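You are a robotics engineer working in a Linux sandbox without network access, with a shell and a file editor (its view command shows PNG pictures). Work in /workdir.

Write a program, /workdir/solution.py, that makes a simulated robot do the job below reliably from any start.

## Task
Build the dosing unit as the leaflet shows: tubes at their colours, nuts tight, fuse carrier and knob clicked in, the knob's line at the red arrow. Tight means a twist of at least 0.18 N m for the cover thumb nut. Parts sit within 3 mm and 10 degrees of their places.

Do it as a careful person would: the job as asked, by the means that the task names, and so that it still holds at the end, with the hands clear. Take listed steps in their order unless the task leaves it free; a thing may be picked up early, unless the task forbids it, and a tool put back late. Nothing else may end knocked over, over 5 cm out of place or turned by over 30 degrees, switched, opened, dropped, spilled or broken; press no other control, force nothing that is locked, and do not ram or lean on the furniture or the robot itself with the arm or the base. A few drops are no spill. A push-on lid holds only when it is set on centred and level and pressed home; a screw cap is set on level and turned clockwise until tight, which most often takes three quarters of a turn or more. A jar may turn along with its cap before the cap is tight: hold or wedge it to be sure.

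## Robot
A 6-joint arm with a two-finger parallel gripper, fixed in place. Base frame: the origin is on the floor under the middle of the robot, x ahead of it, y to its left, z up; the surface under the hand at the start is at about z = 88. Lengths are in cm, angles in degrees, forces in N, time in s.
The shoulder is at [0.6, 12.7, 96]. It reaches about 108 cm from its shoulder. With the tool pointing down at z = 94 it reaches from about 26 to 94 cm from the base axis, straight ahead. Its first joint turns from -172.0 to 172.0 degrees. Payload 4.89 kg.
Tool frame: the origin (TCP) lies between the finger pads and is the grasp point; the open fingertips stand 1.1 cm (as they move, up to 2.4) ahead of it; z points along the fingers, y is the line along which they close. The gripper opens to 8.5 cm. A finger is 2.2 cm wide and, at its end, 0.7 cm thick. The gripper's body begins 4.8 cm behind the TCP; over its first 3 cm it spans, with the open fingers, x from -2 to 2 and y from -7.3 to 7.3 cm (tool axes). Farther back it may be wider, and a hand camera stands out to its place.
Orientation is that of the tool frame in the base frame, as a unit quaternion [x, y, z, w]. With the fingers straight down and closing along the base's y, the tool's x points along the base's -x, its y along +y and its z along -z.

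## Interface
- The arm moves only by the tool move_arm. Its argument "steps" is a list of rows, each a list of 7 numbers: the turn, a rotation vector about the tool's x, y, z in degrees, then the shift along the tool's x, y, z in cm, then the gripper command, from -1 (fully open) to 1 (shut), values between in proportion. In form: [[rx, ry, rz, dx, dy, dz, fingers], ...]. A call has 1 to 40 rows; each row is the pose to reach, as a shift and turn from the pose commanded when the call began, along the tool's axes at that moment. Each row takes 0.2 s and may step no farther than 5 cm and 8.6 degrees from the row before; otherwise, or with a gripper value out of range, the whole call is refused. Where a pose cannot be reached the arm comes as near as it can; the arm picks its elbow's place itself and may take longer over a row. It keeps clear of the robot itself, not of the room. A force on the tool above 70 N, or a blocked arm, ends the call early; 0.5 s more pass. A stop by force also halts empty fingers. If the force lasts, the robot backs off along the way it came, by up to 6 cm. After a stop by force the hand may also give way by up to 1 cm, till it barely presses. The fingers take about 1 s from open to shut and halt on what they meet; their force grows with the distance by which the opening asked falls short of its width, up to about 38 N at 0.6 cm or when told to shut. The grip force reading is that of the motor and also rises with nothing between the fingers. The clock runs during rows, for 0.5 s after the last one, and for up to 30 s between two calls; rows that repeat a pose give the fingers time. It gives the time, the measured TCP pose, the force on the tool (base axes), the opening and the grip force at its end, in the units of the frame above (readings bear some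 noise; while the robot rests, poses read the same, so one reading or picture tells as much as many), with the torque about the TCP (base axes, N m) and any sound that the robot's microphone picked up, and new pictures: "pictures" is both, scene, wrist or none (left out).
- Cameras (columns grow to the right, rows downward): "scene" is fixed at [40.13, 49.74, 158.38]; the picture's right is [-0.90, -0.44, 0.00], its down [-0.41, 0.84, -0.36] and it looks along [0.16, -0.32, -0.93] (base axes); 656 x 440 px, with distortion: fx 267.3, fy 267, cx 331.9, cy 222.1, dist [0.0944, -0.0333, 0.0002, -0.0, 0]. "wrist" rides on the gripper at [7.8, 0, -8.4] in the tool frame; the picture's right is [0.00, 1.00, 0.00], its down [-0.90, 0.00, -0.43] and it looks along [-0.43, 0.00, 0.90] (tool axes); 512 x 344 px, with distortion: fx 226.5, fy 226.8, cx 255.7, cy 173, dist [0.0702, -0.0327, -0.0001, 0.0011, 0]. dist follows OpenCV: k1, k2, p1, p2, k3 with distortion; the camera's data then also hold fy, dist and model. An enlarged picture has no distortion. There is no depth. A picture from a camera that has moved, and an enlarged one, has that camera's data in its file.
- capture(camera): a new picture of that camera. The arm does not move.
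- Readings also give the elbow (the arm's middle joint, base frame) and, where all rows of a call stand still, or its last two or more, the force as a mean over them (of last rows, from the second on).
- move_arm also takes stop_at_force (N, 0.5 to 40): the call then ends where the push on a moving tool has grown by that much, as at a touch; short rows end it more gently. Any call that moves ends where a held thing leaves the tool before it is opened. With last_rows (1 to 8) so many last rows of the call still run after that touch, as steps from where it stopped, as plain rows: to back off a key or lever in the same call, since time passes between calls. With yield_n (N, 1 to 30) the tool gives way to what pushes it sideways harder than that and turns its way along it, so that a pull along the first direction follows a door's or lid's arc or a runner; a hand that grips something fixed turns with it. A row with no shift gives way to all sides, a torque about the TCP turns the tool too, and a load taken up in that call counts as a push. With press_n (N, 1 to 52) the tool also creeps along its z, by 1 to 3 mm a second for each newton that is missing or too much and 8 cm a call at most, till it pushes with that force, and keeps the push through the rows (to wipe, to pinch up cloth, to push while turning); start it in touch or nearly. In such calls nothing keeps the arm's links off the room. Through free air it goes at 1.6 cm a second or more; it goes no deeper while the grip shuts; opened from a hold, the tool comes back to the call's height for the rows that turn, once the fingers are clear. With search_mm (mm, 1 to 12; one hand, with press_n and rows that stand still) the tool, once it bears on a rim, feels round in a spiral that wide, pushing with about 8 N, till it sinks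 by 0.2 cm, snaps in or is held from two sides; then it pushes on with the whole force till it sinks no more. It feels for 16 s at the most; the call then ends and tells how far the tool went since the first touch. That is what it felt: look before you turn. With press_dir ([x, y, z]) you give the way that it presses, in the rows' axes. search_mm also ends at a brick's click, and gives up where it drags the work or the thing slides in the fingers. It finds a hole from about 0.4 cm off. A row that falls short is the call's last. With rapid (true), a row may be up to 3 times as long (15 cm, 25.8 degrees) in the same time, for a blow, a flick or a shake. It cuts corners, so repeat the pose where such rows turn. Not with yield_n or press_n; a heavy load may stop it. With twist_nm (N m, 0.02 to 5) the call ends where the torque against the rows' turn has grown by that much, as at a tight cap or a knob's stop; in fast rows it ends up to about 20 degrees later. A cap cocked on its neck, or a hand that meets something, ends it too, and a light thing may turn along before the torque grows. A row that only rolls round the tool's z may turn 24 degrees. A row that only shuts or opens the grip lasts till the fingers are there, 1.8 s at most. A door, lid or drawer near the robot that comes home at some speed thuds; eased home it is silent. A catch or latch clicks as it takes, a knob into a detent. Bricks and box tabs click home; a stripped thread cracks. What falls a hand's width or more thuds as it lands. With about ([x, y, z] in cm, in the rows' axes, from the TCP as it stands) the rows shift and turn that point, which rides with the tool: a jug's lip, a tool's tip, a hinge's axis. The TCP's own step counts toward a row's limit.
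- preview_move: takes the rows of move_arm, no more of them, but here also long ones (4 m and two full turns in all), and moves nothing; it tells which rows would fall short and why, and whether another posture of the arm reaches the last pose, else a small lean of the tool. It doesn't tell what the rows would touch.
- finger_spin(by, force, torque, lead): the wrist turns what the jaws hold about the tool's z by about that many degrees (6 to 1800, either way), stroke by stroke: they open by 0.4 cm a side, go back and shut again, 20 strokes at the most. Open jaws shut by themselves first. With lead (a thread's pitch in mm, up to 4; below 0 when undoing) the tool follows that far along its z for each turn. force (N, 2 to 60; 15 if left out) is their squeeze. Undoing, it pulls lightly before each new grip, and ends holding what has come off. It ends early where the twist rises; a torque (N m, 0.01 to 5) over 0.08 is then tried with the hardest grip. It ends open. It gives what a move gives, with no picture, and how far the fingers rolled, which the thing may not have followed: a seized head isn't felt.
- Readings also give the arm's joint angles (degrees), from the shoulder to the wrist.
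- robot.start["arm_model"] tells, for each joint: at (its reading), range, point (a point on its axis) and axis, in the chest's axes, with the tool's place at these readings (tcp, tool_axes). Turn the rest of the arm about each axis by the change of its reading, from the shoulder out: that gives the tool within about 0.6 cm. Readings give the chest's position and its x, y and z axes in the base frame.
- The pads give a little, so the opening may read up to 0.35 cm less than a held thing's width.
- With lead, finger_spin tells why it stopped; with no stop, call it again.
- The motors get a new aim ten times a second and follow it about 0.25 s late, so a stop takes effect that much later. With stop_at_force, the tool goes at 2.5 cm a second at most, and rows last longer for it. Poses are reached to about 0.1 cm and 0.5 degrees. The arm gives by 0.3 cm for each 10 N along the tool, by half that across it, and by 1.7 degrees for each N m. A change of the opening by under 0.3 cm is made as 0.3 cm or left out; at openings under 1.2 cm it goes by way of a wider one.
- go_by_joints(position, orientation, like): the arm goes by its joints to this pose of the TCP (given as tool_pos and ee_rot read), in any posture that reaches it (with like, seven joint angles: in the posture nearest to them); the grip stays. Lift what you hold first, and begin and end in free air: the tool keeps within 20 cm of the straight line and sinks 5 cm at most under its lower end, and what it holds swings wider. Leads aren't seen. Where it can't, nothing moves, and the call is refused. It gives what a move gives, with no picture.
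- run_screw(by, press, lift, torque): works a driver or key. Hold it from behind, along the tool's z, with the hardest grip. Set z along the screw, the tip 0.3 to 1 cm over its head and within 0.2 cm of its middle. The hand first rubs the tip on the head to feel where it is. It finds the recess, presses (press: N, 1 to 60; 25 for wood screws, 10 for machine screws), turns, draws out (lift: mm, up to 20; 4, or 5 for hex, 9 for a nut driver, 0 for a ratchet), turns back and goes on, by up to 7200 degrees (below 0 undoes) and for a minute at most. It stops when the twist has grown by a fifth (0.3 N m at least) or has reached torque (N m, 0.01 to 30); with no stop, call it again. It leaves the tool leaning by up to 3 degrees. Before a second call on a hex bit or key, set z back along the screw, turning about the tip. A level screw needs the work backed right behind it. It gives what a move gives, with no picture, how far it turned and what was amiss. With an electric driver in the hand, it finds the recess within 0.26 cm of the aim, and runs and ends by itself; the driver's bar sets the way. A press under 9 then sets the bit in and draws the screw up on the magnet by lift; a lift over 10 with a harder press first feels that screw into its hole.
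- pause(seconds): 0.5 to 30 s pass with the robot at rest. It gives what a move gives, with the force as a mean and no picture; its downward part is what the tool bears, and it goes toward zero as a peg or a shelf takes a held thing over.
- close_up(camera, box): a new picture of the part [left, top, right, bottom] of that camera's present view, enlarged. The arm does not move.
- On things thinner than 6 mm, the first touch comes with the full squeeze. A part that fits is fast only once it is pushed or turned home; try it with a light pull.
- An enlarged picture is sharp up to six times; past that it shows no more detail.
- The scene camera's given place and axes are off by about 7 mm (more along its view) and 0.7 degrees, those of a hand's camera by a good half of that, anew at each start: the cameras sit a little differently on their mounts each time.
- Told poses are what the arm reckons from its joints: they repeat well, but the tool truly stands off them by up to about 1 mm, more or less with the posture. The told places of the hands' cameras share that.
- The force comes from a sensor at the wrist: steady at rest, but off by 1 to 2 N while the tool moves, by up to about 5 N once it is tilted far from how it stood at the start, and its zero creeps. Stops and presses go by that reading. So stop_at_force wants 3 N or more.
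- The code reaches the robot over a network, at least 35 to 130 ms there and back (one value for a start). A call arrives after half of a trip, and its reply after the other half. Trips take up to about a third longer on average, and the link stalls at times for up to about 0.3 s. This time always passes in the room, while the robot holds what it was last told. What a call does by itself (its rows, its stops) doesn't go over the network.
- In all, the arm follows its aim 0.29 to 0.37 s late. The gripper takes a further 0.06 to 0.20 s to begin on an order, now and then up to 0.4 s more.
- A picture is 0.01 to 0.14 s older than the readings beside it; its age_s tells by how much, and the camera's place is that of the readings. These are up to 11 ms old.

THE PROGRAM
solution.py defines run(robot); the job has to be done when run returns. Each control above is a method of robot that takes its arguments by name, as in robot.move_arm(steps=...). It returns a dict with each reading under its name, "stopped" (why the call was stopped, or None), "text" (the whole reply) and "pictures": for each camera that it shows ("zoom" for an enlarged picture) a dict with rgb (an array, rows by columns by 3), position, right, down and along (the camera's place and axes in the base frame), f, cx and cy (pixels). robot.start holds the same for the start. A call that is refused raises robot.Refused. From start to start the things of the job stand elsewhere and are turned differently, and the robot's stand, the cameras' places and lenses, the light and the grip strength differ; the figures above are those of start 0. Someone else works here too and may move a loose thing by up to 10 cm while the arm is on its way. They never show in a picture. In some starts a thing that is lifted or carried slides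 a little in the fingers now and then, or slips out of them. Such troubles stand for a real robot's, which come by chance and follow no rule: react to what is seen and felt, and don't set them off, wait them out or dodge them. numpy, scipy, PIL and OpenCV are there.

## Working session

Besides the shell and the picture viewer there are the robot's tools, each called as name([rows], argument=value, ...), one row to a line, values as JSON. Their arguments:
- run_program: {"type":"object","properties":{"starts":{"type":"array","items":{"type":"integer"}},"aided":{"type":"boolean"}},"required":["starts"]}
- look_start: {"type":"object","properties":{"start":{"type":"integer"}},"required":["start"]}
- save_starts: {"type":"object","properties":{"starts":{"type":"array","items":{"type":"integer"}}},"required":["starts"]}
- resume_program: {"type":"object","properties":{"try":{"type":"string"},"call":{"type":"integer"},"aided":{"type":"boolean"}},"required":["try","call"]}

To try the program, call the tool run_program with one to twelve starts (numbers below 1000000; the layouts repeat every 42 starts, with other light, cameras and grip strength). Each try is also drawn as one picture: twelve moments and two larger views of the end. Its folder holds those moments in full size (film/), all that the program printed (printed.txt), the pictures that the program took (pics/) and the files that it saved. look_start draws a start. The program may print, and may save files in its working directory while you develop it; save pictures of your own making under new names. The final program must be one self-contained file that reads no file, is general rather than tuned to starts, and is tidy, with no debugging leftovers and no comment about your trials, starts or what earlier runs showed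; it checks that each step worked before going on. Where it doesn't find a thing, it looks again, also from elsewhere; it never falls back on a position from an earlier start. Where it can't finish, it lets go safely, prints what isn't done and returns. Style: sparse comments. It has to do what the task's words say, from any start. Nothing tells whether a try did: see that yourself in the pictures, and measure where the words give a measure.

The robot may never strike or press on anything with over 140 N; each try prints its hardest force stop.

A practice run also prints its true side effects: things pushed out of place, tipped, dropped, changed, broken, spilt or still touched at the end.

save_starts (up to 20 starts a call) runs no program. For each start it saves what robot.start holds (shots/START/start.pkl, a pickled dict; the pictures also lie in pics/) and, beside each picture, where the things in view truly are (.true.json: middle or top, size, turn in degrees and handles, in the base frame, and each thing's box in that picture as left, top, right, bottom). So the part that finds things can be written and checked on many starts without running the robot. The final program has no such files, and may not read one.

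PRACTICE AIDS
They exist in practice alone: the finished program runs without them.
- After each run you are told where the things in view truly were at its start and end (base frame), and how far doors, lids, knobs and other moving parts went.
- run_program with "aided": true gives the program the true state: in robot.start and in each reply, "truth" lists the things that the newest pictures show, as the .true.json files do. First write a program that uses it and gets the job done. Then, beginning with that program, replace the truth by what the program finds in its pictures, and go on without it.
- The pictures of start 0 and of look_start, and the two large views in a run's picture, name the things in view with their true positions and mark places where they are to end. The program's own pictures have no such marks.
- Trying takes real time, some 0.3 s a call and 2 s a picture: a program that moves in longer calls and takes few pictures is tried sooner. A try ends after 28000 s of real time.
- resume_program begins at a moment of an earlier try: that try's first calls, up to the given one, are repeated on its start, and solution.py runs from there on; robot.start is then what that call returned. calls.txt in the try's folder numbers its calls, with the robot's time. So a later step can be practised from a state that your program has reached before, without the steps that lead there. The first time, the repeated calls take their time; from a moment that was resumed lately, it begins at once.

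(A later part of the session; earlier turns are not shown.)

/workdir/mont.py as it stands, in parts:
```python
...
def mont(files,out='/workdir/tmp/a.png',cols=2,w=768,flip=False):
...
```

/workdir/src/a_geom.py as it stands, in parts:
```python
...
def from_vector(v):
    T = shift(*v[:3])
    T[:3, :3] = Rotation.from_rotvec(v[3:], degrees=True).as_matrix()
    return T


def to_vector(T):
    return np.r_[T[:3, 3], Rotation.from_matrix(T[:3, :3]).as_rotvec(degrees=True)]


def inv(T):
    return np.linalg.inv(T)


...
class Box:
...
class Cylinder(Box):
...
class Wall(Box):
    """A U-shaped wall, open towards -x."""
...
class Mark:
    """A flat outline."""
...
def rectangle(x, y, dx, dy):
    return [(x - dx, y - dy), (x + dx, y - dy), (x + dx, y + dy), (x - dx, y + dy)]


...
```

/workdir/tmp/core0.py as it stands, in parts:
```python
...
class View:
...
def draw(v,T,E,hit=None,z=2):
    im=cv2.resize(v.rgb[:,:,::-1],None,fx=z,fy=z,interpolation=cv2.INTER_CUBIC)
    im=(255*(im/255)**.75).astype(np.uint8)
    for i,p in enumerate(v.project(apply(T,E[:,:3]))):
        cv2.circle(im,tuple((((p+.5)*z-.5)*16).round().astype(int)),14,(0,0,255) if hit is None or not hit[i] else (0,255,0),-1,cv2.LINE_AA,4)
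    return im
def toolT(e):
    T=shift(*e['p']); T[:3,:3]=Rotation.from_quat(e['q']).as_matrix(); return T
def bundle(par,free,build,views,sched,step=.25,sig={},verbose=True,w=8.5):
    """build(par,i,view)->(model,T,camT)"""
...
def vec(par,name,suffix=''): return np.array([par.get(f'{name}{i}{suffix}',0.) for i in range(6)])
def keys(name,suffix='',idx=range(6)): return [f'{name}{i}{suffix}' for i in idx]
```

```bash
cd /workdir && cat tmp/core0.py exlib.py mont.py showlog.py tmp/lay2.py
```

```text
exec(open('/workdir/src/a_geom.py').read())
import pickle
np.set_printoptions(suppress=True,linewidth=170,precision=3)
class View:
    def __init__(s,pic,tool=None):
        s.rgb=pic['rgb']; s.f=pic['f']; s.c=np.array([pic['cx'],pic['cy']])
        s.told=shift(*pic['position']); s.told[:3,:3]=Rotation.from_matrix(np.array([pic['right'],pic['down'],pic['along']]).T).as_matrix()
        s.T=s.told.copy(); s.tool=tool
        im=cv2.GaussianBlur(s.rgb.astype(np.float32),(0,0),1.0)
        s.gx=cv2.Sobel(im,-1,1,0)/8; s.gy=cv2.Sobel(im,-1,0,1)/8
        s.lum=cv2.GaussianBlur(im.mean(2),(0,0),3)
    def project(s,P,T=None):
        d=apply(inv(s.T if T is None else T),P); return d[...,:2]/d[...,2:]*s.f+s.c
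def fingers(w=8.5):
    return [b for sg in (-1,1) for b in (Box((-1.3,1.3),(sg*(w/2-.2),sg*(w/2+1)),(-3,1.4)),Box((-2.2,2.2),(sg*(w/2-2.3),sg*9),(-9,-2.5)),Box((-1.3,1.3),(sg*(w/2),sg*(w/2+2)),(-3,0)))]+[Box((-4,4),(-5,5),(-12,-7.5))]
def samples(model,T,v,step,w=8.5):
    eye=apply(inv(T),v.T[:3,3])
    es=[m.edges(eye,step) for m in model if m.drawn]
    E=np.vstack(es); ids=np.concatenate([[i]*len(e) for i,e in enumerate(es)])
    W=apply(T,E[:,:3]); uv=v.project(W); h,wd=v.rgb.shape[:2]
    ok=(uv>4).all(1)&(uv<[wd-5,h-5]).all(1)&(apply(inv(v.T),W)[:,2]>2)
    ok[ok]=~hidden(model,E[ok,:3],eye)
    if v.tool is not None: ok[ok]=~hidden(fingers(w),apply(inv(v.tool),W[ok]),apply(inv(v.tool),v.T[:3,3]))
    return E,ok,ids
def search(v,T,E,reach,thr=0.012):
    p=v.project(apply(T,E[:,:3])); t=unit(v.project(apply(T,E[:,:3]+.01*E[:,3:]))-p); n=np.c_[-t[:,1],t[:,0]]
    s=span(reach+1,.5)
    q=(p[:,None]+s[None,:,None]*n[:,None]).astype(np.float32)
    gx=sum(cv2.remap(v.gx,q+(k*t[:,None]).astype(np.float32),None,cv2.INTER_CUBIC) for k in (-1.5,0,1.5))/3
    gy=sum(cv2.remap(v.gy,q+(k*t[:,None]).astype(np.float32),None,cv2.INTER_CUBIC) for k in (-1.5,0,1.5))/3
    m=norm(gx*n[:,None,:1]+gy*n[:,None,1:]); mt=norm(gx*t[:,None,:1]+gy*t[:,None,1:])
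    rel=(m-1.5*mt)/(cv2.remap(v.lum,q,None,cv2.INTER_LINEAR)+40)
    pk=np.zeros(m.shape,bool); pk[:,1:-1]=(m[:,1:-1]>=m[:,2:])&(m[:,1:-1]>m[:,:-2])
    sc=np.where(pk&(rel>thr),np.sqrt(np.abs(rel))*np.exp(-.5*(s/reach*1.3)**2),0)
    k=np.clip(sc.argmax(1),1,len(s)-2); i=np.arange(len(k))
    a,b,c=m[i,k-1],m[i,k],m[i,k+1]
    d=s[k]+.5*np.clip(.5*(a-c)/(a-2*b+c-1e-9),-1,1)
    return p+d[:,None]*n,n,np.where(sc[i,k]>0,rel[i,k],0),d
def draw(v,T,E,hit=None,z=2):
    im=cv2.resize(v.rgb[:,:,::-1],None,fx=z,fy=z,interpolation=cv2.INTER_CUBIC)
    im=(255*(im/255)**.75).astype(np.uint8)
    for i,p in enumerate(v.project(apply(T,E[:,:3]))):
        cv2.circle(im,tuple((((p+.5)*z-.5)*16).round().astype(int)),14,(0,0,255) if hit is None or not hit[i] else (0,255,0),-1,cv2.LINE_AA,4)
    return im
def toolT(e):
    T=shift(*e['p']); T[:3,:3]=Rotation.from_quat(e['q']).as_matrix(); return T
def bundle(par,free,build,views,sched,step=.25,sig={},verbose=True,w=8.5):
    """build(par,i,view)->(model,T,camT)"""
    par=dict(par); p0=dict(par)
    for reach in sched:
        H=np.diag([1/sig.get(k,1.)**2 for k in free]); g=np.array([(p0[k]-par[k])/sig.get(k,1.)**2 for k in free]); rs=[]; out=[]
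        for i,v in enumerate(views):
            model,T,v.T=build(par,i,v)
            E,ok,ids=samples(model,T,v,step,w); eye=apply(inv(T),v.T[:3,3])
            if ok.sum()<3: out.append((v,T,E[ok],None)); continue
            q,n,st,d=search(v,T,E[ok],reach)
            wt=np.minimum(st/.06,1)/(1+(d/(reach*.25))**2)**2
            base=v.project(apply(T,E[ok,:3])); J=np.zeros((ok.sum(),len(free)))
            for j,k in enumerate(free):
                if '@' in k and int(k.split('@')[1])!=i: continue
                for eps in (1e-5,-1e-5):
                    m2,T2,C2=build({**par,k:par[k]+eps},i,v)
                    E2=np.vstack([m.edges(eye,step) for m in m2 if m.drawn]) if not (k[0] in 'MT' or '@' in k) else E
                    if len(E2)==len(E): J[:,j]=((v.project(apply(T2,E2[ok,:3]),C2)-base)*n).sum(1)/eps; break
            H+=J.T@(wt[:,None]*J); g+=J.T@(wt*d); rs.append(np.abs(d[st>0])); out.append((v,T,E[ok],(st>0)&(abs(d)<1)))
        dx=np.linalg.solve(H,g)
        for j,k in enumerate(free): par[k]+=dx[j]
    if verbose: print('med',np.median(np.concatenate(rs)).round(3),{k:round(float(par[k]),3) for k in free if '@' not in k})
    return par,out
def vec(par,name,suffix=''): return np.array([par.get(f'{name}{i}{suffix}',0.) for i in range(6)])
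def keys(name,suffix='',idx=range(6)): return [f'{name}{i}{suffix}' for i in idx]
import numpy as np, pickle, json
from scipy.spatial.transform import Rotation as Rot

def down(yaw, lean=0):
    return Rot.from_euler('z', yaw, degrees=True) * Rot.from_euler('y', -lean, degrees=True) * Rot.from_quat([0,1,0,0])
CAMP=np.array([7.63,-0.03,-8.51])
CAMR=np.array([[0,1,0],[-0.9028,0,-0.4301],[-0.4301,0,0.9028]])
class Arm:
    def __init__(s, robot):
        s.r = robot; s.log=[]; s.take(robot.start); s.g = -1
    def take(s,r,tag=''):
        s.last=r; s.p = np.array(r['tool_pos'], float); s.R = Rot.from_quat(r['ee_rot'])
        skip=('chest','elbow','joints allow')
        print(tag,' | '.join(l for l in r['text'].split('\n') if not l.startswith(skip)))
        return r
    def go(s, p=None, R=None, w=None, step=4, **kw):
        p = s.p if p is None else np.array(p, float); R = s.R if R is None else R
        if w is not None: s.g=float(np.clip(1-2*w/8.5,-1,1))
        d = s.R.inv().apply(p - s.p); rv = (s.R.inv() * R).as_rotvec(degrees=True)
        n = int(max(1, np.ceil(np.linalg.norm(d) / step), np.ceil(np.linalg.norm(rv) / 8)))
        rows = [[*(rv * k / n), *(d * k / n), s.g] for k in range(1, n + 1)]
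        rows += [rows[-1]]*2
        return s.take(s.r.move_arm(steps=[[float(v) for v in r] for r in rows], **kw),f'go {p.round(2)}')
    def cam(s):
        return s.p+s.R.apply(CAMP), s.R.apply(CAMR)
    def zoom(s,P,rad,tag=''):
        c,A=s.cam(); d=A@(np.array(P)-c); u=226.5*d[0]/d[2]+255.7; v=226.8*d[1]/d[2]+173
        h=max(226.5*rad/d[2],344/12); w=h*512/344
        u=np.clip(u,w,512-w); v=np.clip(v,h,344-h)
        r=s.r.close_up(camera='wrist',box=[float(x) for x in (u-w,v-h,u+w,v+h)])
        s.log.append(dict(tag=tag,pic=r['pictures']['zoom'],p=s.p,q=s.R.as_quat(),truth=r.get('truth'),P=P,j=s.last['joint angles'],w=s.last['gripper_width']))
        print('zoom',tag,r['text'])
        return r
    def view(s,P,dist,yaw,el,rad,tag='',lean=0):
        R=down(yaw,lean)
        d=Rot.from_euler('z',yaw,degrees=True).apply([np.sin(np.radians(el)),0,-np.cos(np.radians(el))])
        s.go(np.array(P)-d*dist-R.apply(CAMP),R)
        return s.zoom(P,rad,tag)
    def save(s): pickle.dump(s.log,open('log.pkl','wb'))
import sys,cv2,numpy as np
def mont(files,out='/workdir/tmp/a.png',cols=2,w=768,flip=False):
    ims=[]
    for f in files:
        im=cv2.imread(f) if isinstance(f,str) else f
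        h=int(w*0.672)
        s=min(w/im.shape[1],h/im.shape[0])
        im=cv2.resize(im,None,fx=s,fy=s,interpolation=cv2.INTER_CUBIC if s>1 else cv2.INTER_AREA)
        if flip: im=im[::-1,::-1]
        c=np.zeros((h,w,3),np.uint8); c[:im.shape[0],:im.shape[1]]=im[:h,:w]
        if isinstance(f,str): cv2.putText(c,f.split('/')[-1][:-4],(5,16),0,0.5,(0,0,255),1)
        ims.append(c)
    while len(ims)%cols: ims.append(ims[0]*0)
    cv2.imwrite(out,np.vstack([np.hstack(ims[i:i+cols]) for i in range(0,len(ims),cols)]))
if __name__=='__main__':
    mont(sys.argv[3:],cols=int(sys.argv[1]),w=int(sys.argv[2]))
import sys,pickle,cv2
from mont import mont
L=pickle.load(open(sys.argv[1]+'/log.pkl','rb'))
ims=[]
for i,e in enumerate(L):
    if e['tag'] in sys.argv[4:]:
        im=e['pic']['rgb'][:,:,::-1].copy(); cv2.putText(im,f"{i} {e['tag']}",(3,12),0,.4,(0,0,255)); ims.append(im)
mont(ims,cols=int(sys.argv[2]),w=int(sys.argv[3]))
import json,pickle,numpy as np,cv2
S=14
im=np.full((60*S,100*S,3),255,np.uint8)
def frame(s):
    t=json.load(open(f'/workdir/shots/{s}/pics/000_scene.true.json'))['things']
    det=[x for x in t if x['name'].startswith('det')][0]
    a=np.radians(det['yaw']-180); R=np.array([[np.cos(a),-np.sin(a)],[np.sin(a),np.cos(a)]])
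    o=np.array(det['centre'][:2])-R@[11,36.1]
    return R,o,t,np.degrees(a)
if __name__=='__main__':
  col={'pump rotor':(0,128,255),'pump roller':(128,128,128),'pump cover':(255,128,0),'cover thumb nut':(0,0,0)}
  for s in range(42):
    R,o,t,a=frame(s)
    print(s,round(a),(R.T@o).round(1))
    for x in t:
        p=R.T@(np.array(x['centre'][:2])-o); y=np.radians(x['yaw']-a)
        sx,sy=x['size'][:2]
        Q=np.array([[np.cos(y),-np.sin(y)],[np.sin(y),np.cos(y)]])
        c=np.array([[sx,sy],[sx,-sy],[-sx,-sy],[-sx,sy]])/2@Q.T+p
        px=np.c_[(50-c[:,1])*S,(20-c[:,0])*S].astype(np.int32)
        cv2.polylines(im,[px],True,col.get(x['name'],(255,0,255)),1)
  for i in range(-50,51,10):
    cv2.line(im,((50-i)*S,0),((50-i)*S,9999),(200,255,200)); cv2.putText(im,str(i),((50-i)*S,12),0,.4,0)
    cv2.line(im,(0,(20-i)*S),(9999,(20-i)*S),(200,255,200)); cv2.putText(im,str(i),(0,(20-i)*S),0,.4,0)
  cv2.imwrite('tmp/b.png',im)
```

View /workdir/start0/pics/000_scene.png

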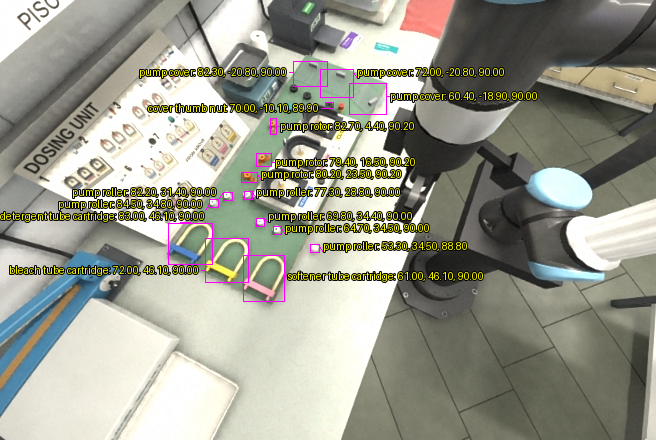

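```bash
cd /workdir && cat tmp/fitunit2.py tmp/fitparts.py solution.py; python -c "
import pickle
for r in ('006','007'):
    L=pickle.load(open(f'runs/{r}_start0/log.pkl','rb'))
    print(r,[(i,e['tag']) for i,e in enumerate(L)])
"; python showlog.py runs/006_start0 3 512 all pump fuse knob cover
```

```text
exec(open('/workdir/tmp/core0.py').read())
import sys; sys.path.insert(0,'/workdir')
from mont import mont
L=pickle.load(open('runs/006_start0/log.pkl','rb'))
sel=[e for e in L if e['tag'] in('pump','all','shaft','stud','holder','kshaft')]
views=[View(e['pic'],toolT(e)) for e in sel]
par=pickle.load(open('tmp/unit.pkl','rb'))
par.update(T2=93.45,mz=.03,wz=2.6,lz=.8,bz=.8,lipx=-6.0,lipz=1.2,hz=1.2,dr=.9,dz=.05,sx=4.6,sr=.3,sz=4.3,stz=4.5,str=.2,br=.6,px=.35,py=.22,pz=2.0,pr=.2,pz2=3.2,ptz=3.4,ptr=.12,kr=.3,kz=1.3,ktz=1.5,ktr=.2,kdr=.55,kdz=.15,ux0=-11.6,ux1=5.2,uy=17.5,bb=-4.4,by=4.2,dot=.1)
class Ring(Mark):
    def __init__(s,x,y,z,r): s.a=(x,y,z,r)
    def edges(s,eye,step): return arc(*s.a,step/2)
def full(p):
    m=[Mark(rectangle(p['lx'],k*p['pitch'],p['lw'],p['ll']),p['mz']) for k in (-1,0,1)]+[Cylinder(p['dr'],(0,p['dz']),(0,k*p['pitch'])) for k in (-1,0,1)]+[Mark([(p['a0'],p['ky']),(p['a1'],p['ky']-p['aw']),(p['a1'],p['ky']+p['aw'])],p['mz'])]
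    for k in (-1,0,1):
        y=k*p['pitch']
        m+=[Wall(y,(p['ri'],p['ro']),p['front'],(0,p['wz'])),Wall(y,(p['rl'],p['ri']),p['front'],(0,p['lz'])),Box((p['bx'],p['bb']),(y-p['by'],y+p['by']),(0,p['bz'])),Box((p['bx'],p['lipx']),(y-p['by'],y+p['by']),(p['bz'],p['lipz'])),Box((-p['px'],p['px']),(y-p['py'],y+p['py']),(p['dz'],p['pz'])),
          Cylinder(p['pr'],(p['pz']+.2,p['pz2']),(0,y)),Ring(0,y,p['ptz'],p['ptr']),Cylinder(p['br'],(0,p['wz']),(p['sx'],y)),Cylinder(p['sr'],(p['wz'],p['sz']),(p['sx'],y)),Ring(p['sx'],y,p['stz'],p['str'])]
    m+=[Cylinder(p['hr'],(0,p['hz']),(p['kx'],-p['ky']),p['hb']),Cylinder(p['kr'],(p['kdz'],p['kz']),(p['kx'],p['ky'])),Cylinder(p['kdr'],(0,p['kdz']),(p['kx'],p['ky'])),Ring(p['kx'],p['ky'],p['ktz'],p['ktr']),Box((p['ux0'],p['ux1']),(-p['uy'],p['uy']),(-4,0),fillet=.4)]
    return m
b=lambda M:(lambda p,i,v:(M(p),from_vector(vec(p,'T')),v.told@from_vector(vec(p,'M')+vec(p,'V',f'@{i}'))))
vk=[k for i in range(len(views)) for k in keys('V',f'@{i}',(0,1))]
for k in vk: par[k]=0
sig={k:.015 for k in vk}; sig.update({k:.1 for k in par if k not in sig and k[0]!='u'})
free=[k for k in par if k not in('T3','T4','dot','dotr','pitch')]; par['pitch']=11.8
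par,out=bundle(par,free,b(full),views,[9,7,5,4,3,2],sig=sig,step=.15)
mont([draw(*o) for o,e in zip(out,sel) if e['tag'] not in ('pump',)][:21],cols=3,w=560)
pickle.dump(par,open('tmp/unit2.pkl','wb'))
exec(open('/workdir/tmp/core0.py').read())
import sys; sys.path.insert(0,'/workdir')
from mont import mont
L=pickle.load(open('runs/006_start0/log.pkl','rb'))
U=pickle.load(open('tmp/unit2.pkl','rb')); M=from_vector(vec(U,'M'))
ims=[]
def go(tags,model,T,dims,yaw=0,step=.08,sched=[20,14,9,7,5,4,3,2,2],reach=.6,tfree=(0,1,2,5)):
    views=[View(e['pic'],toolT(e) if 'all' in tags else None) for e in L if e['tag'] in tags]
    par=dict(zip(keys('T'),T),**dims)
    for v in views: v.T=v.told@M
    if reach:
        c=grid(span(reach,.1),span(reach,.1),[0],[0],[0],span(yaw,3)); sc=np.zeros(len(c))
        for v in views:
            E,ok,_=samples(model(par),from_vector(np.array(T,float)),v,.15); g=cv2.GaussianBlur(np.sqrt(np.hypot(norm(v.gx),norm(v.gy))),(0,0),3)
            for i,d in enumerate(c):
                uv=v.project(apply(from_vector(T+d),E[ok,:3])).astype(np.float32); sc[i]+=cv2.remap(g,uv[None],None,cv2.INTER_LINEAR).mean()
        par.update(zip(keys('T'),T+c[sc.argmax()]))
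    vk=[k for i in range(len(views)) for k in keys('V',f'@{i}',(0,1))]
    for k in vk: par[k]=0
    sig={k:.015 for k in vk}; sig.update({k:.05 for k in dims})
    print(tags)
    par,out=bundle(par,keys('T',idx=tfree)+list(dims)+vk,lambda p,i,v:(model(p),from_vector(vec(p,'T')),v.told@M@from_vector(vec(p,'V',f'@{i}'))),views,sched,sig=sig,step=step)
    ims.extend(draw(*o) for o in out[:3])
go(['stud'],lambda p:[Cylinder(p['sr'],(2.6,p['sz']),(p['sx'],0)),Ring(p['tr'],p['tz'],(p['sx'],0))],vec(U,'T'),dict(sr=.3,sz=3.95,sx=4.6,tr=.2,tz=4.1),reach=0,tfree=())
go(['all'],lambda p:[Box((p['x0'],p['x1']),(-p['y'],p['y']),(-p['h'],0),p['f'])],vec(U,'T'),dict(x0=-11.4,x1=5.6,y=17.6,h=4,f=.4),reach=0,tfree=(),step=.5,sched=[5,4,3,2,2])
ims.clear()
Z=88.63
go(['fuse'],lambda p:[Cylinder(p['r0'],(0,p['z0'])),Cylinder(p['r1'],(p['z0'],p['z1']))],np.array([66,-10.7,Z,0,0,0]),dict(r0=.6,z0=1.2,r1=.83,z1=2.5))
go(['nut'],lambda p:[Knurl(p['r'],p['root'],18,(0,1.4),p['b'],(p['d0'],p['d1']))],np.array([70,-10.1,Z,0,0,24]),dict(r=1.25,root=1.15,b=.31,d0=.125,d1=.375),yaw=9)
go(['knob'],lambda p:[Knurl(p['r'],p['root'],14,(0,p['h']),0,(p['d0'],p['d1'])),Mark(apply(turn('z',p['a']*50),np.c_[rectangle(p['lx'],0,p['ll'],p['lw']),np.zeros(4)])[:,:2],p['h']),Mark(Knurl(p['r'],p['root'],14,(0,1),0,(p['d0'],p['d1'])).corners,0)],np.array([81,-3.8,Z,0,0,30]),dict(r=1.2,root=1.08,h=1.8,d0=.125,d1=.375,lx=.62,ll=.4,lw=.08,a=0),yaw=12)
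go(['cover'],lambda p:[Box((p['x0'],p['x1']),(-p['y'],p['y']),(0,p['t']),clear=True),Box((p['hx0'],p['hx1']),(-p['hy'],p['hy']),(p['t']-.1,p['hz']),p['f'])]+[Ring(p['r0'],z) for z in (0,p['t'])]+[Ring(p['r1'],z,(p['sx'],0)) for z in (0,p['t'])],np.array([72,-21.6,Z,0,0,90]),dict(x0=-4,x1=5.4,y=4.2,t=.3,hx0=-2.8,hx1=-1.7,hy=1.5,hz=1.7,f=.15,r0=.27,r1=.37,sx=4.6),step=.15)
go(['rotor'],lambda p:[Cylinder(p['r'],(0,p['h'])),Mark(rectangle(0,0,p['hx'],p['hy']),p['h'])]+[m for s in (-1,1) for m in (Box((s*.5,s*p['ax']),(-p['ay'],p['ay']),(0,p['az']),p['f']),Cylinder(p['pr'],(p['az'],p['pz']),(s*p['px'],0)),Ring(p['tr'],p['tz'],(s*p['px'],0)))],np.array([82.7,4.4,Z,0,0,126]),dict(r=.8,h=2,hx=.43,hy=.28,ax=2.4,ay=.55,az=.3,f=.08,pr=.22,pz=1.8,px=1.75,tr=.14,tz=2))
go(['roller'],lambda p:[Cylinder(p['r'],(0,p['h']),bore=p['b'])],np.array([64.7,34.5,Z,0,0,0]),dict(r=.88,h=1.7,b=.28))
go(['cart'],lambda p:[Hose(p['R'],p['r'],p['x1'],p['z']),Box((p['x0'],p['x1']),(-p['y'],p['y']),(0,p['h']),p['f'])],np.array([72,44.4,Z,0,0,-90]),dict(R=3.2,r=.45,x1=-4.5,x0=-5.9,z=.45,y=4,h=1.7,f=.15),step=.15)
mont(ims,cols=3,w=520)
import numpy as np, pickle, json
from scipy.spatial.transform import Rotation as Rot

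def down(yaw, lean=0):
    return Rot.from_euler('z', yaw, degrees=True) * Rot.from_euler('y', -lean, degrees=True) * Rot.from_quat([0,1,0,0])
CAMP=np.array([7.63,-0.03,-8.51])
CAMR=np.array([[0,1,0],[-0.9028,0,-0.4301],[-0.4301,0,0.9028]])
class Arm:
    def __init__(s, robot):
        s.r = robot; s.log=[]; s.take(robot.start); s.g = -1
    def take(s,r,tag=''):
        s.last=r; s.p = np.array(r['tool_pos'], float); s.R = Rot.from_quat(r['ee_rot'])
        skip=('chest','elbow','joints allow')
        print(tag,' | '.join(l for l in r['text'].split('\n') if not l.startswith(skip)))
        return r
    def go(s, p=None, R=None, w=None, step=4, **kw):
        p = s.p if p is None else np.array(p, float); R = s.R if R is None else R
        if w is not None: s.g=float(np.clip(1-2*w/8.5,-1,1))
        d = s.R.inv().apply(p - s.p); rv = (s.R.inv() * R).as_rotvec(degrees=True)
        n = int(max(1, np.ceil(np.linalg.norm(d) / step), np.ceil(np.linalg.norm(rv) / 8)))
        rows = [[*(rv * k / n), *(d * k / n), s.g] for k in range(1, n + 1)]
        rows += [rows[-1]]*2
        return s.take(s.r.move_arm(steps=[[float(v) for v in r] for r in rows], **kw),f'go {p.round(2)}')
    def cam(s):
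        return s.p+s.R.apply(CAMP), s.R.apply(CAMR)
    def zoom(s,P,rad,tag=''):
        c,A=s.cam(); d=A@(np.array(P)-c); u=226.5*d[0]/d[2]+255.7; v=226.8*d[1]/d[2]+173
        h=max(226.5*rad/d[2],344/12); w=h*512/344
        u=np.clip(u,w,512-w); v=np.clip(v,h,344-h)
        r=s.r.close_up(camera='wrist',box=[float(x) for x in (u-w,v-h,u+w,v+h)])
        s.log.append(dict(tag=tag,pic=r['pictures']['zoom'],p=s.p,q=s.R.as_quat(),truth=r.get('truth'),P=P,j=s.last['joint angles'],w=s.last['gripper_width']))
        print('zoom',tag,r['text'])
        return r
    def view(s,P,dist,yaw,el,rad,tag='',lean=0):
        R=down(yaw,lean)
        d=Rot.from_euler('z',yaw,degrees=True).apply([np.sin(np.radians(el)),0,-np.cos(np.radians(el))])
        s.go(np.array(P)-d*dist-R.apply(CAMP),R)
        return s.zoom(P,rad,tag)
    def save(s): pickle.dump(s.log,open('log.pkl','wb'))

def run(robot):
    a = Arm(robot)
    sc=robot.start['pictures']['scene']
    def rec(tag,r):
        a.log.append(dict(tag=tag,pic=r['pictures']['zoom'],p=a.p,q=a.R.as_quat(),j=a.last['joint angles'],w=a.last['gripper_width']))
    def scene(P,rad,tag):
        d=P-sc['position']; z=d@sc['along']; u=sc['f']*(d@sc['right'])/z+sc['cx']; v=sc['f']*(d@sc['down'])/z+sc['cy']; h=sc['f']*rad/z; w=h*1.49
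        rec(tag,robot.close_up(camera='scene',box=[float(x) for x in (max(0,u-w),max(0,v-h),min(656,u+w),min(440,v+h))]))
    for yaw,lean,w in ((0,0,8.5),(90,0,8.5),(90,0,3),(-90,0,3),(0,60,3)):
        a.go([50,20,105],down(yaw,lean),w=w); a.go()
        scene(a.p+a.R.apply([0,0,-8]),14,'grip')
    a.go([42,-30,98],down(0),w=8.5)
    for w in (8.5,5,3,1.8,0):
        a.go(w=w); a.go()
        rec('fing',robot.close_up(camera='wrist',box=[120,150,392,333] if w>4 else [180,160,332,262]))
    a.go([55,0,106],down(0),w=8.5)
    for P,yaw,lean in (([62,12,107],0,30),([66,12,107],0,-20),([64,18,107],-90,30),([64,6,107],90,30),([76,-8,104],0,0),([80,-20,104],0,10),([80,-30,104],0,10),([76,-20,104],-45,0),([76,20,104],0,20),([76,45,104],0,20),([66,30,104],0,30)):
        a.go(P,down(yaw,lean))
        rec('all',robot.close_up(camera='wrist',box=[0,0,512,344]))
    a.save()
006 [(0, 'pump'), (1, 'shaft'), (2, 'stud'), (3, 'all'), (4, 'pump'), (5, 'shaft'), (6, 'stud'), (7, 'all'), (8, 'pump'), (9, 'shaft'), (10, 'stud'), (11, 'all'), (12, 'pump'), (13, 'shaft'), (14, 'stud'), (15, 'all'), (16, 'pump'), (17, 'shaft'), (18, 'stud'), (19, 'all'), (20, 'pump'), (21, 'shaft'), (22, 'stud'), (23, 'all'), (24, 'holder'), (25, 'holder'), (26, 'holder'), (27, 'kshaft'), (28, 'kshaft'), (29, 'kshaft'), (30, 'fuse'), (31, 'fuse'), (32, 'fuse'), (33, 'nut'), (34, 'nut'), (35, 'nut'), (36, 'knob'), (37, 'knob'), (38, 'knob'), (39, 'cover'), (40, 'cover'), (41, 'cover'), (42, 'rotor'), (43, 'rotor'), (44, 'rotor'), (45, 'roller'), (46, 'roller'), (47, 'roller'), (48, 'cart'), (49, 'cart'), (50, 'cart')]
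007 [(0, 'grip'), (1, 'grip'), (2, 'grip'), (3, 'grip'), (4, 'grip'), (5, 'fing'), (6, 'fing'), (7, 'fing'), (8, 'fing'), (9, 'fing'), (10, 'all'), (11, 'all'), (12, 'all'), (13, 'all'), (14, 'all'), (15, 'all'), (16, 'all'), (17, 'all'), (18, 'all'), (19, 'all'), (20, 'all')]
```

View /workdir/tmp/a.png

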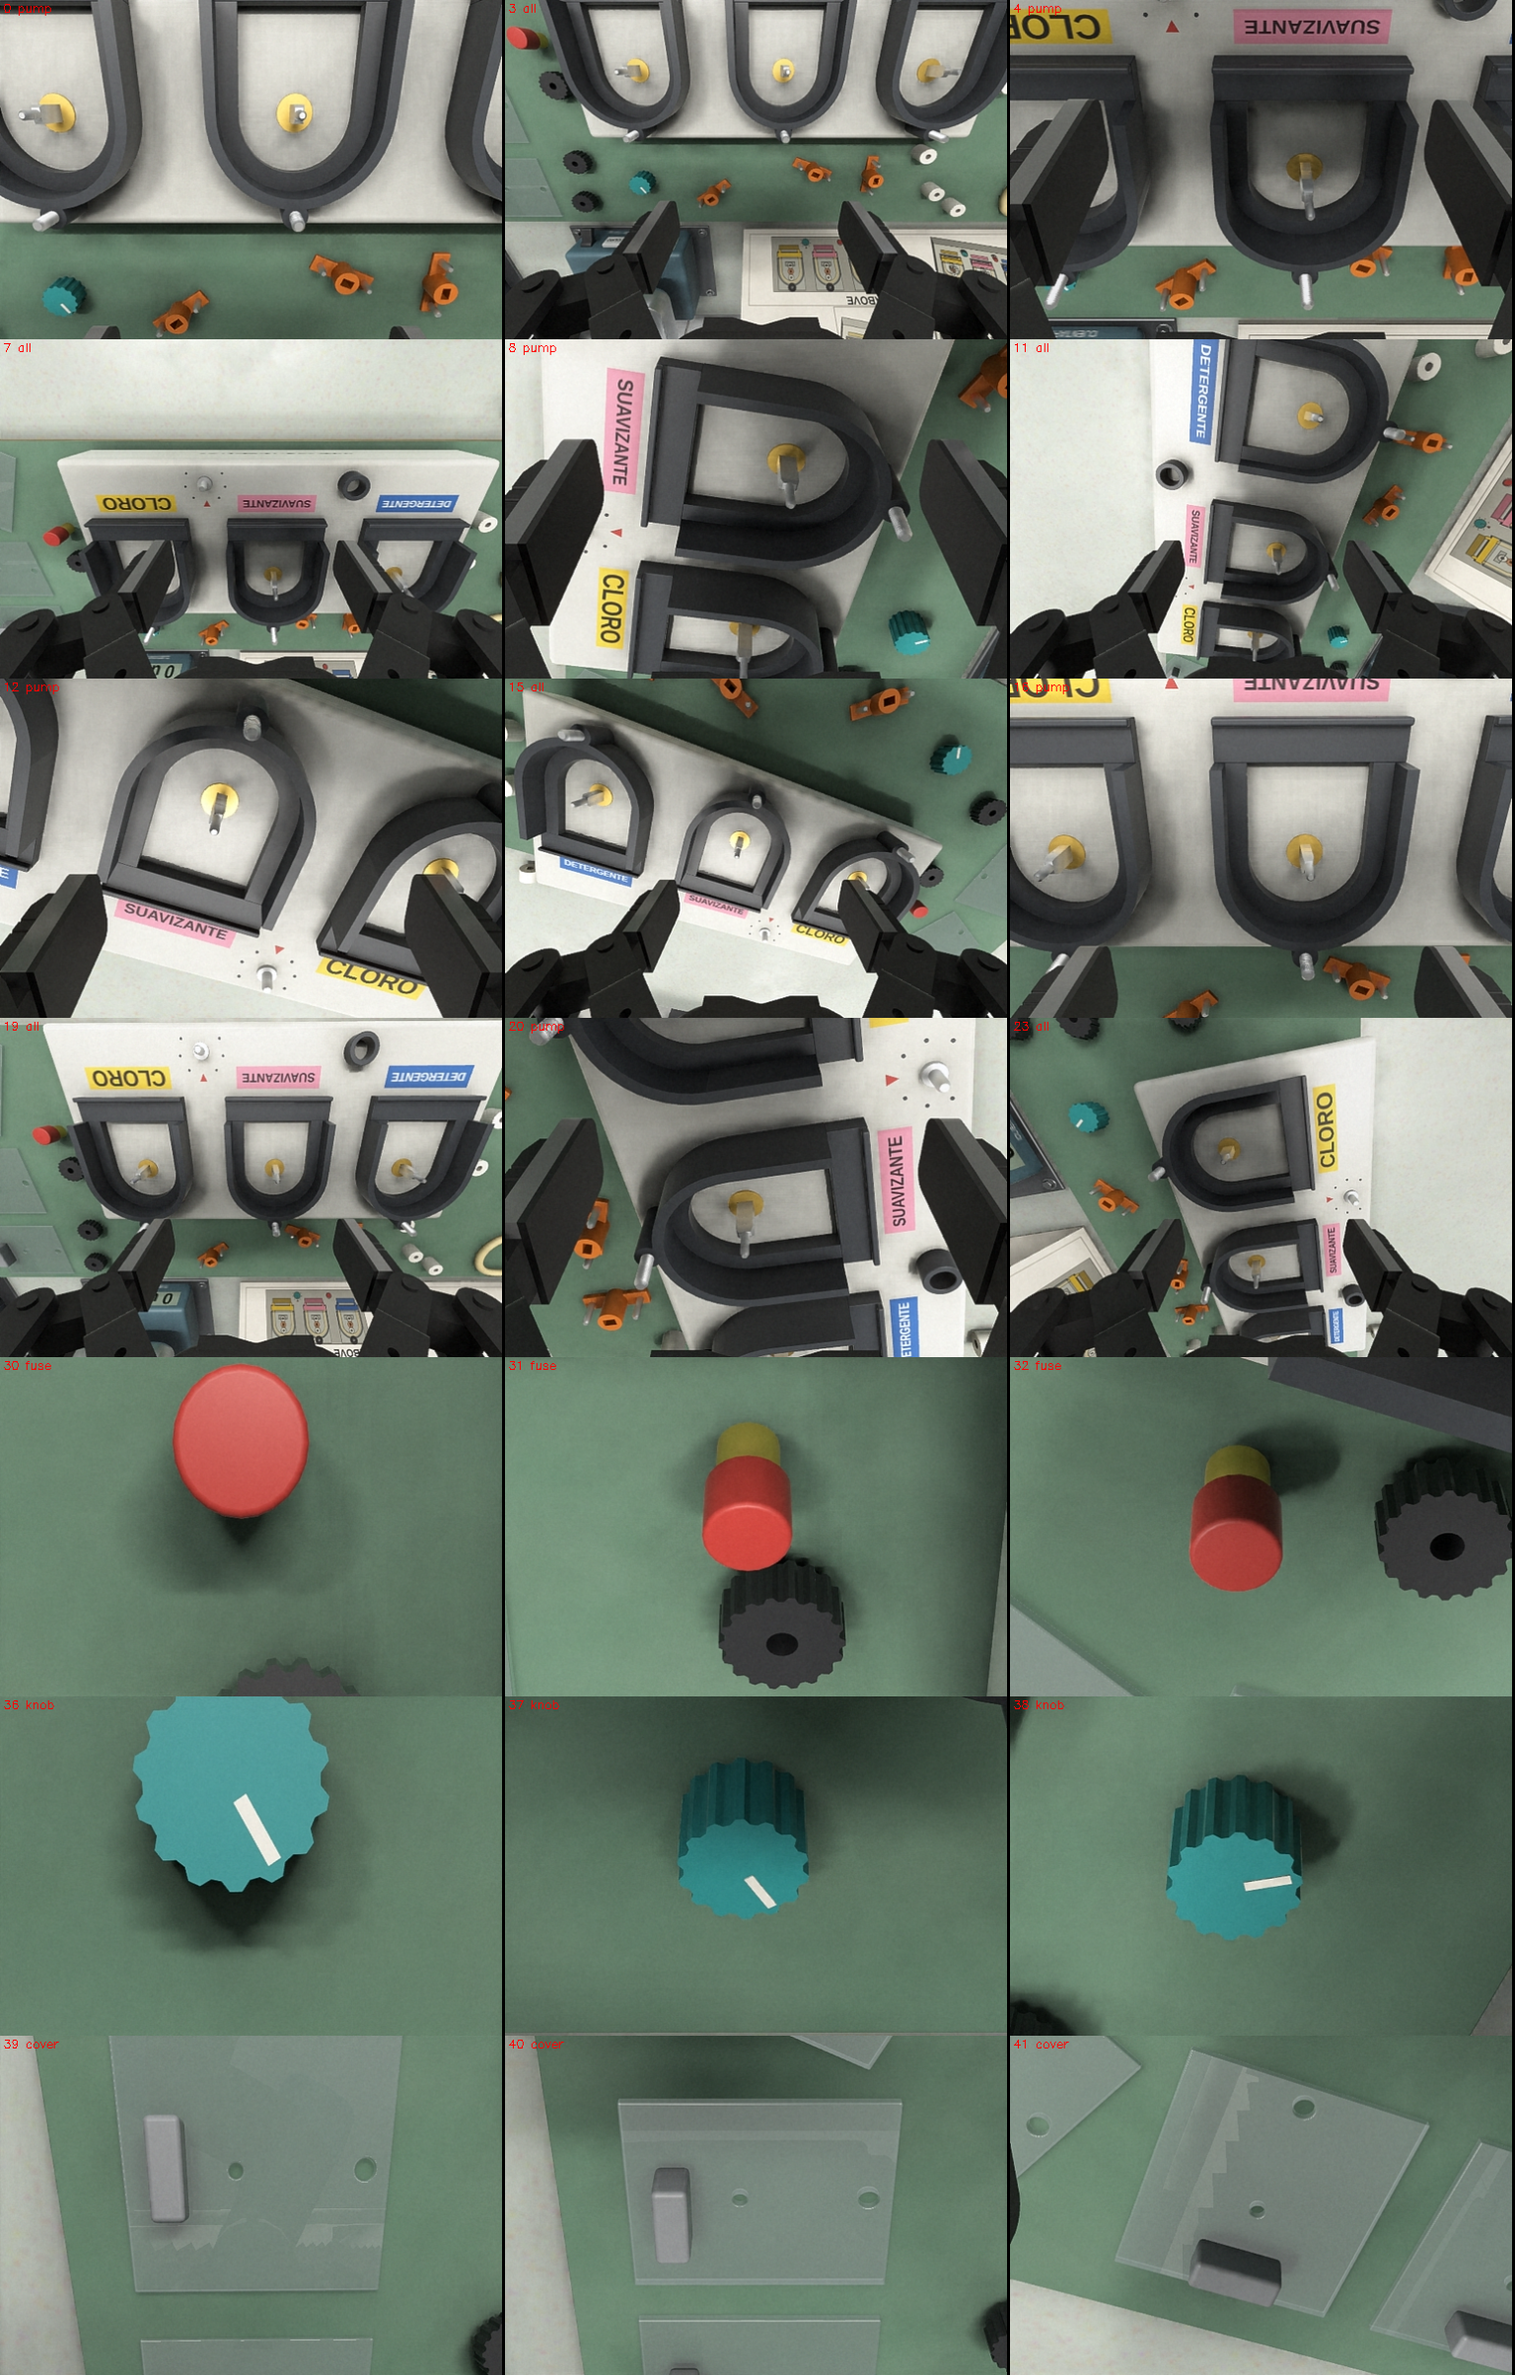

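```bash
cd /workdir && cat > tmp/he.py <<'EOF'
exec(open('/workdir/tmp/core0.py').read())
import sys; sys.path.insert(0,'/workdir')
from mont import mont
L6=pickle.load(open('runs/006_start0/log.pkl','rb'))
L7=pickle.load(open('runs/007_start0/log.pkl','rb'))
sel=[e for e in L6 if e['tag'] in('pump','all')]+L7[10:14]
views=[View(e['pic'],toolT(e)) for e in sel]
par=pickle.load(open('tmp/unit2.pkl','rb'))
print({k:round(float(v),3) for k,v in par.items() if '@' not in k})
def pump(y):
    return [Mark(rectangle(-7.6,y,.8,3.3),.024),Cylinder(.89,(0,.06),(0,y)),Wall(y,(3.7,4.2),-4.42,(0,2.6)),Wall(y,(2.78,3.7),-4.42,(0,.8)),Box((-6.24,-4.42),(y-4.19,y+4.19),(0,.8)),Box((-6.24,-5.98),(y-4.19,y+4.19),(.8,1.16)),Box((-.4,.4),(y-.25,y+.25),(.06,1.96)),Cylinder(.2,(2.1,3.1),(0,y)),Cylinder(.63,(0,2.6),(4.565,y)),Cylinder(.3,(2.6,3.92),(4.565,y))]
UN=[m for y in (-11.8,0,11.8) for m in pump(y)]+[Cylinder(1.05,(0,1.15),(-9.4,5.9),.687),Mark([(-7.93,-5.9),(-7.33,-6.19),(-7.33,-5.61)],.024)]
b=(lambda p,i,v:(UN,from_vector(vec(p,'T')),v.told@from_vector(vec(p,'M')+vec(p,'V',f'@{i}'))))
par={k:v for k,v in par.items() if k[0] in 'TM' and len(k)==2}
vk=[k for i in range(len(views)) for k in keys('V',f'@{i}')]
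for k in vk: par[k]=0
par['T2']+=.55; par['M1']-=-.43*.55; par['M2']-=.9*.55
sig={k:.03 if int(k[1])<3 else .05 for k in vk}
par,out=bundle(par,keys('T')+keys('M')+vk,b,views,[9,7,5,4,3,2,2],sig=sig,step=.25)
for i in range(len(views)): print(i,sel[i]['tag'],vec(par,'V',f'@{i}'), to_vector(inv(views[i].tool)@views[i].told))
mont([draw(*o) for o in out[-4:]]+[e['pic']['rgb'][:,:,::-1] for e in L7[5:10]],cols=3,w=560)
pickle.dump(par,open('tmp/unit3.pkl','wb'))
EOF
time python tmp/he.py
```

```text
{'T0': 68.451, 'T1': 12.05, 'T2': 93.443, 'T3': 0.0, 'T4': 0.0, 'T5': 0.052, 'M0': -0.086, 'M1': 0.276, 'M2': 0.506, 'M3': 0.159, 'M4': 0.035, 'M5': -0.044, 'pitch': 11.8, 'lx': -7.597, 'lw': 0.798, 'll': 3.297, 'dr': 0.891, 'dz': 0.063, 'ri': 3.694, 'ro': 4.199, 'rl': 2.776, 'front': -4.424, 'wz': 2.599, 'lz': 0.796, 'bx': -6.238, 'bz': 0.798, 'lipx': -5.983, 'lipz': 1.156, 'kx': -9.398, 'ky': -5.903, 'hr': 1.048, 'hb': 0.687, 'hz': 1.152, 'a0': -7.926, 'a1': -7.332, 'aw': 0.292, 'dotr': 1.5, 'mz': 0.024, 'sx': 4.561, 'sr': 0.297, 'sz': 4.182, 'stz': 4.509, 'str': 0.19, 'br': 0.628, 'px': 0.401, 'py': 0.252, 'pz': 1.96, 'pr': 0.199, 'pz2': 3.103, 'ptz': 3.211, 'ptr': 0.116, 'kr': 0.298, 'kz': 1.374, 'ktz': 1.456, 'ktr': 0.199, 'kdr': 0.576, 'kdz': 0.207, 'ux0': -11.368, 'ux1': 5.211, 'uy': 17.553, 'bb': -4.426, 'by': 4.185, 'dot': 0.1}
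med 0.166 {'T0': 68.453, 'T1': 12.044, 'T2': 94.015, 'T3': -0.006, 'T4': 0.024, 'T5': 0.013, 'M0': -0.069, 'M1': 0.541, 'M2': -0.019, 'M3': 0.166, 'M4': 0.013, 'M5': -0.021}
0 pump [-0.001 -0.004  0.008  0.013 -0.015  0.008] [  7.73   -0.03   -8.47  -19.941 -19.951  88.367]
1 all [ 0.005  0.008  0.01  -0.015 -0.006  0.003] [  7.73   -0.03   -8.47  -19.94  -19.951  88.362]
2 pump [-0.004 -0.016 -0.024 -0.004 -0.004  0.019] [  7.7    -0.03   -8.45  -19.915 -19.947  88.356]
3 all [ 0.009 -0.005 -0.024 -0.007 -0.001  0.002] [  7.69   -0.03   -8.45  -19.916 -19.938  88.36 ]
4 pump [-0.008 -0.013  0.015  0.028 -0.005  0.006] [  7.704  -0.016  -8.484 -19.946 -20.018  88.426]
5 all [ 0.012 -0.002  0.022  0.012  0.009 -0.002] [  7.705  -0.026  -8.474 -19.947 -20.019  88.407]
6 pump [-0.005 -0.012  0.012  0.025 -0.01  -0.009] [  7.716  -0.024  -8.455 -20.028 -20.116  88.405]
7 all [ 0.003 -0.011 -0.     0.013  0.005 -0.016] [  7.706  -0.027  -8.455 -20.03  -20.108  88.389]
8 pump [-0.016 -0.002  0.005  0.016 -0.016  0.004] [  7.716  -0.008  -8.471 -19.923 -19.945  88.392]
9 all [-0.008  0.016  0.006  0.002 -0.016  0.   ] [  7.716   0.002  -8.471 -19.925 -19.952  88.406]
10 pump [-0.    -0.005 -0.008  0.005  0.005 -0.008] [  7.707  -0.003  -8.45  -19.933 -20.01   88.343]
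11 all [ 0.001  0.008 -0.015  0.001  0.008  0.005] [  7.709   0.007  -8.44  -19.933 -20.006  88.356]
12 all [ 0.001  0.009 -0.011 -0.034  0.002 -0.005] [  7.709  -0.028  -8.485 -19.911 -19.914  88.393]
13 all [ 0.016  0.009  0.014 -0.019  0.022 -0.004] [  7.723  -0.06   -8.479 -19.917 -19.986  88.419]
14 all [-0.008  0.003 -0.001 -0.013 -0.013  0.005] [  7.728   0.006  -8.476 -19.953 -20.093  88.418]
15 all [ 0.004  0.016 -0.009 -0.025  0.033 -0.007] [  7.744  -0.062  -8.466 -20.074 -19.945  88.347]
real	0m6.131s
user	0m11.400s
sys	0m0.140s
```

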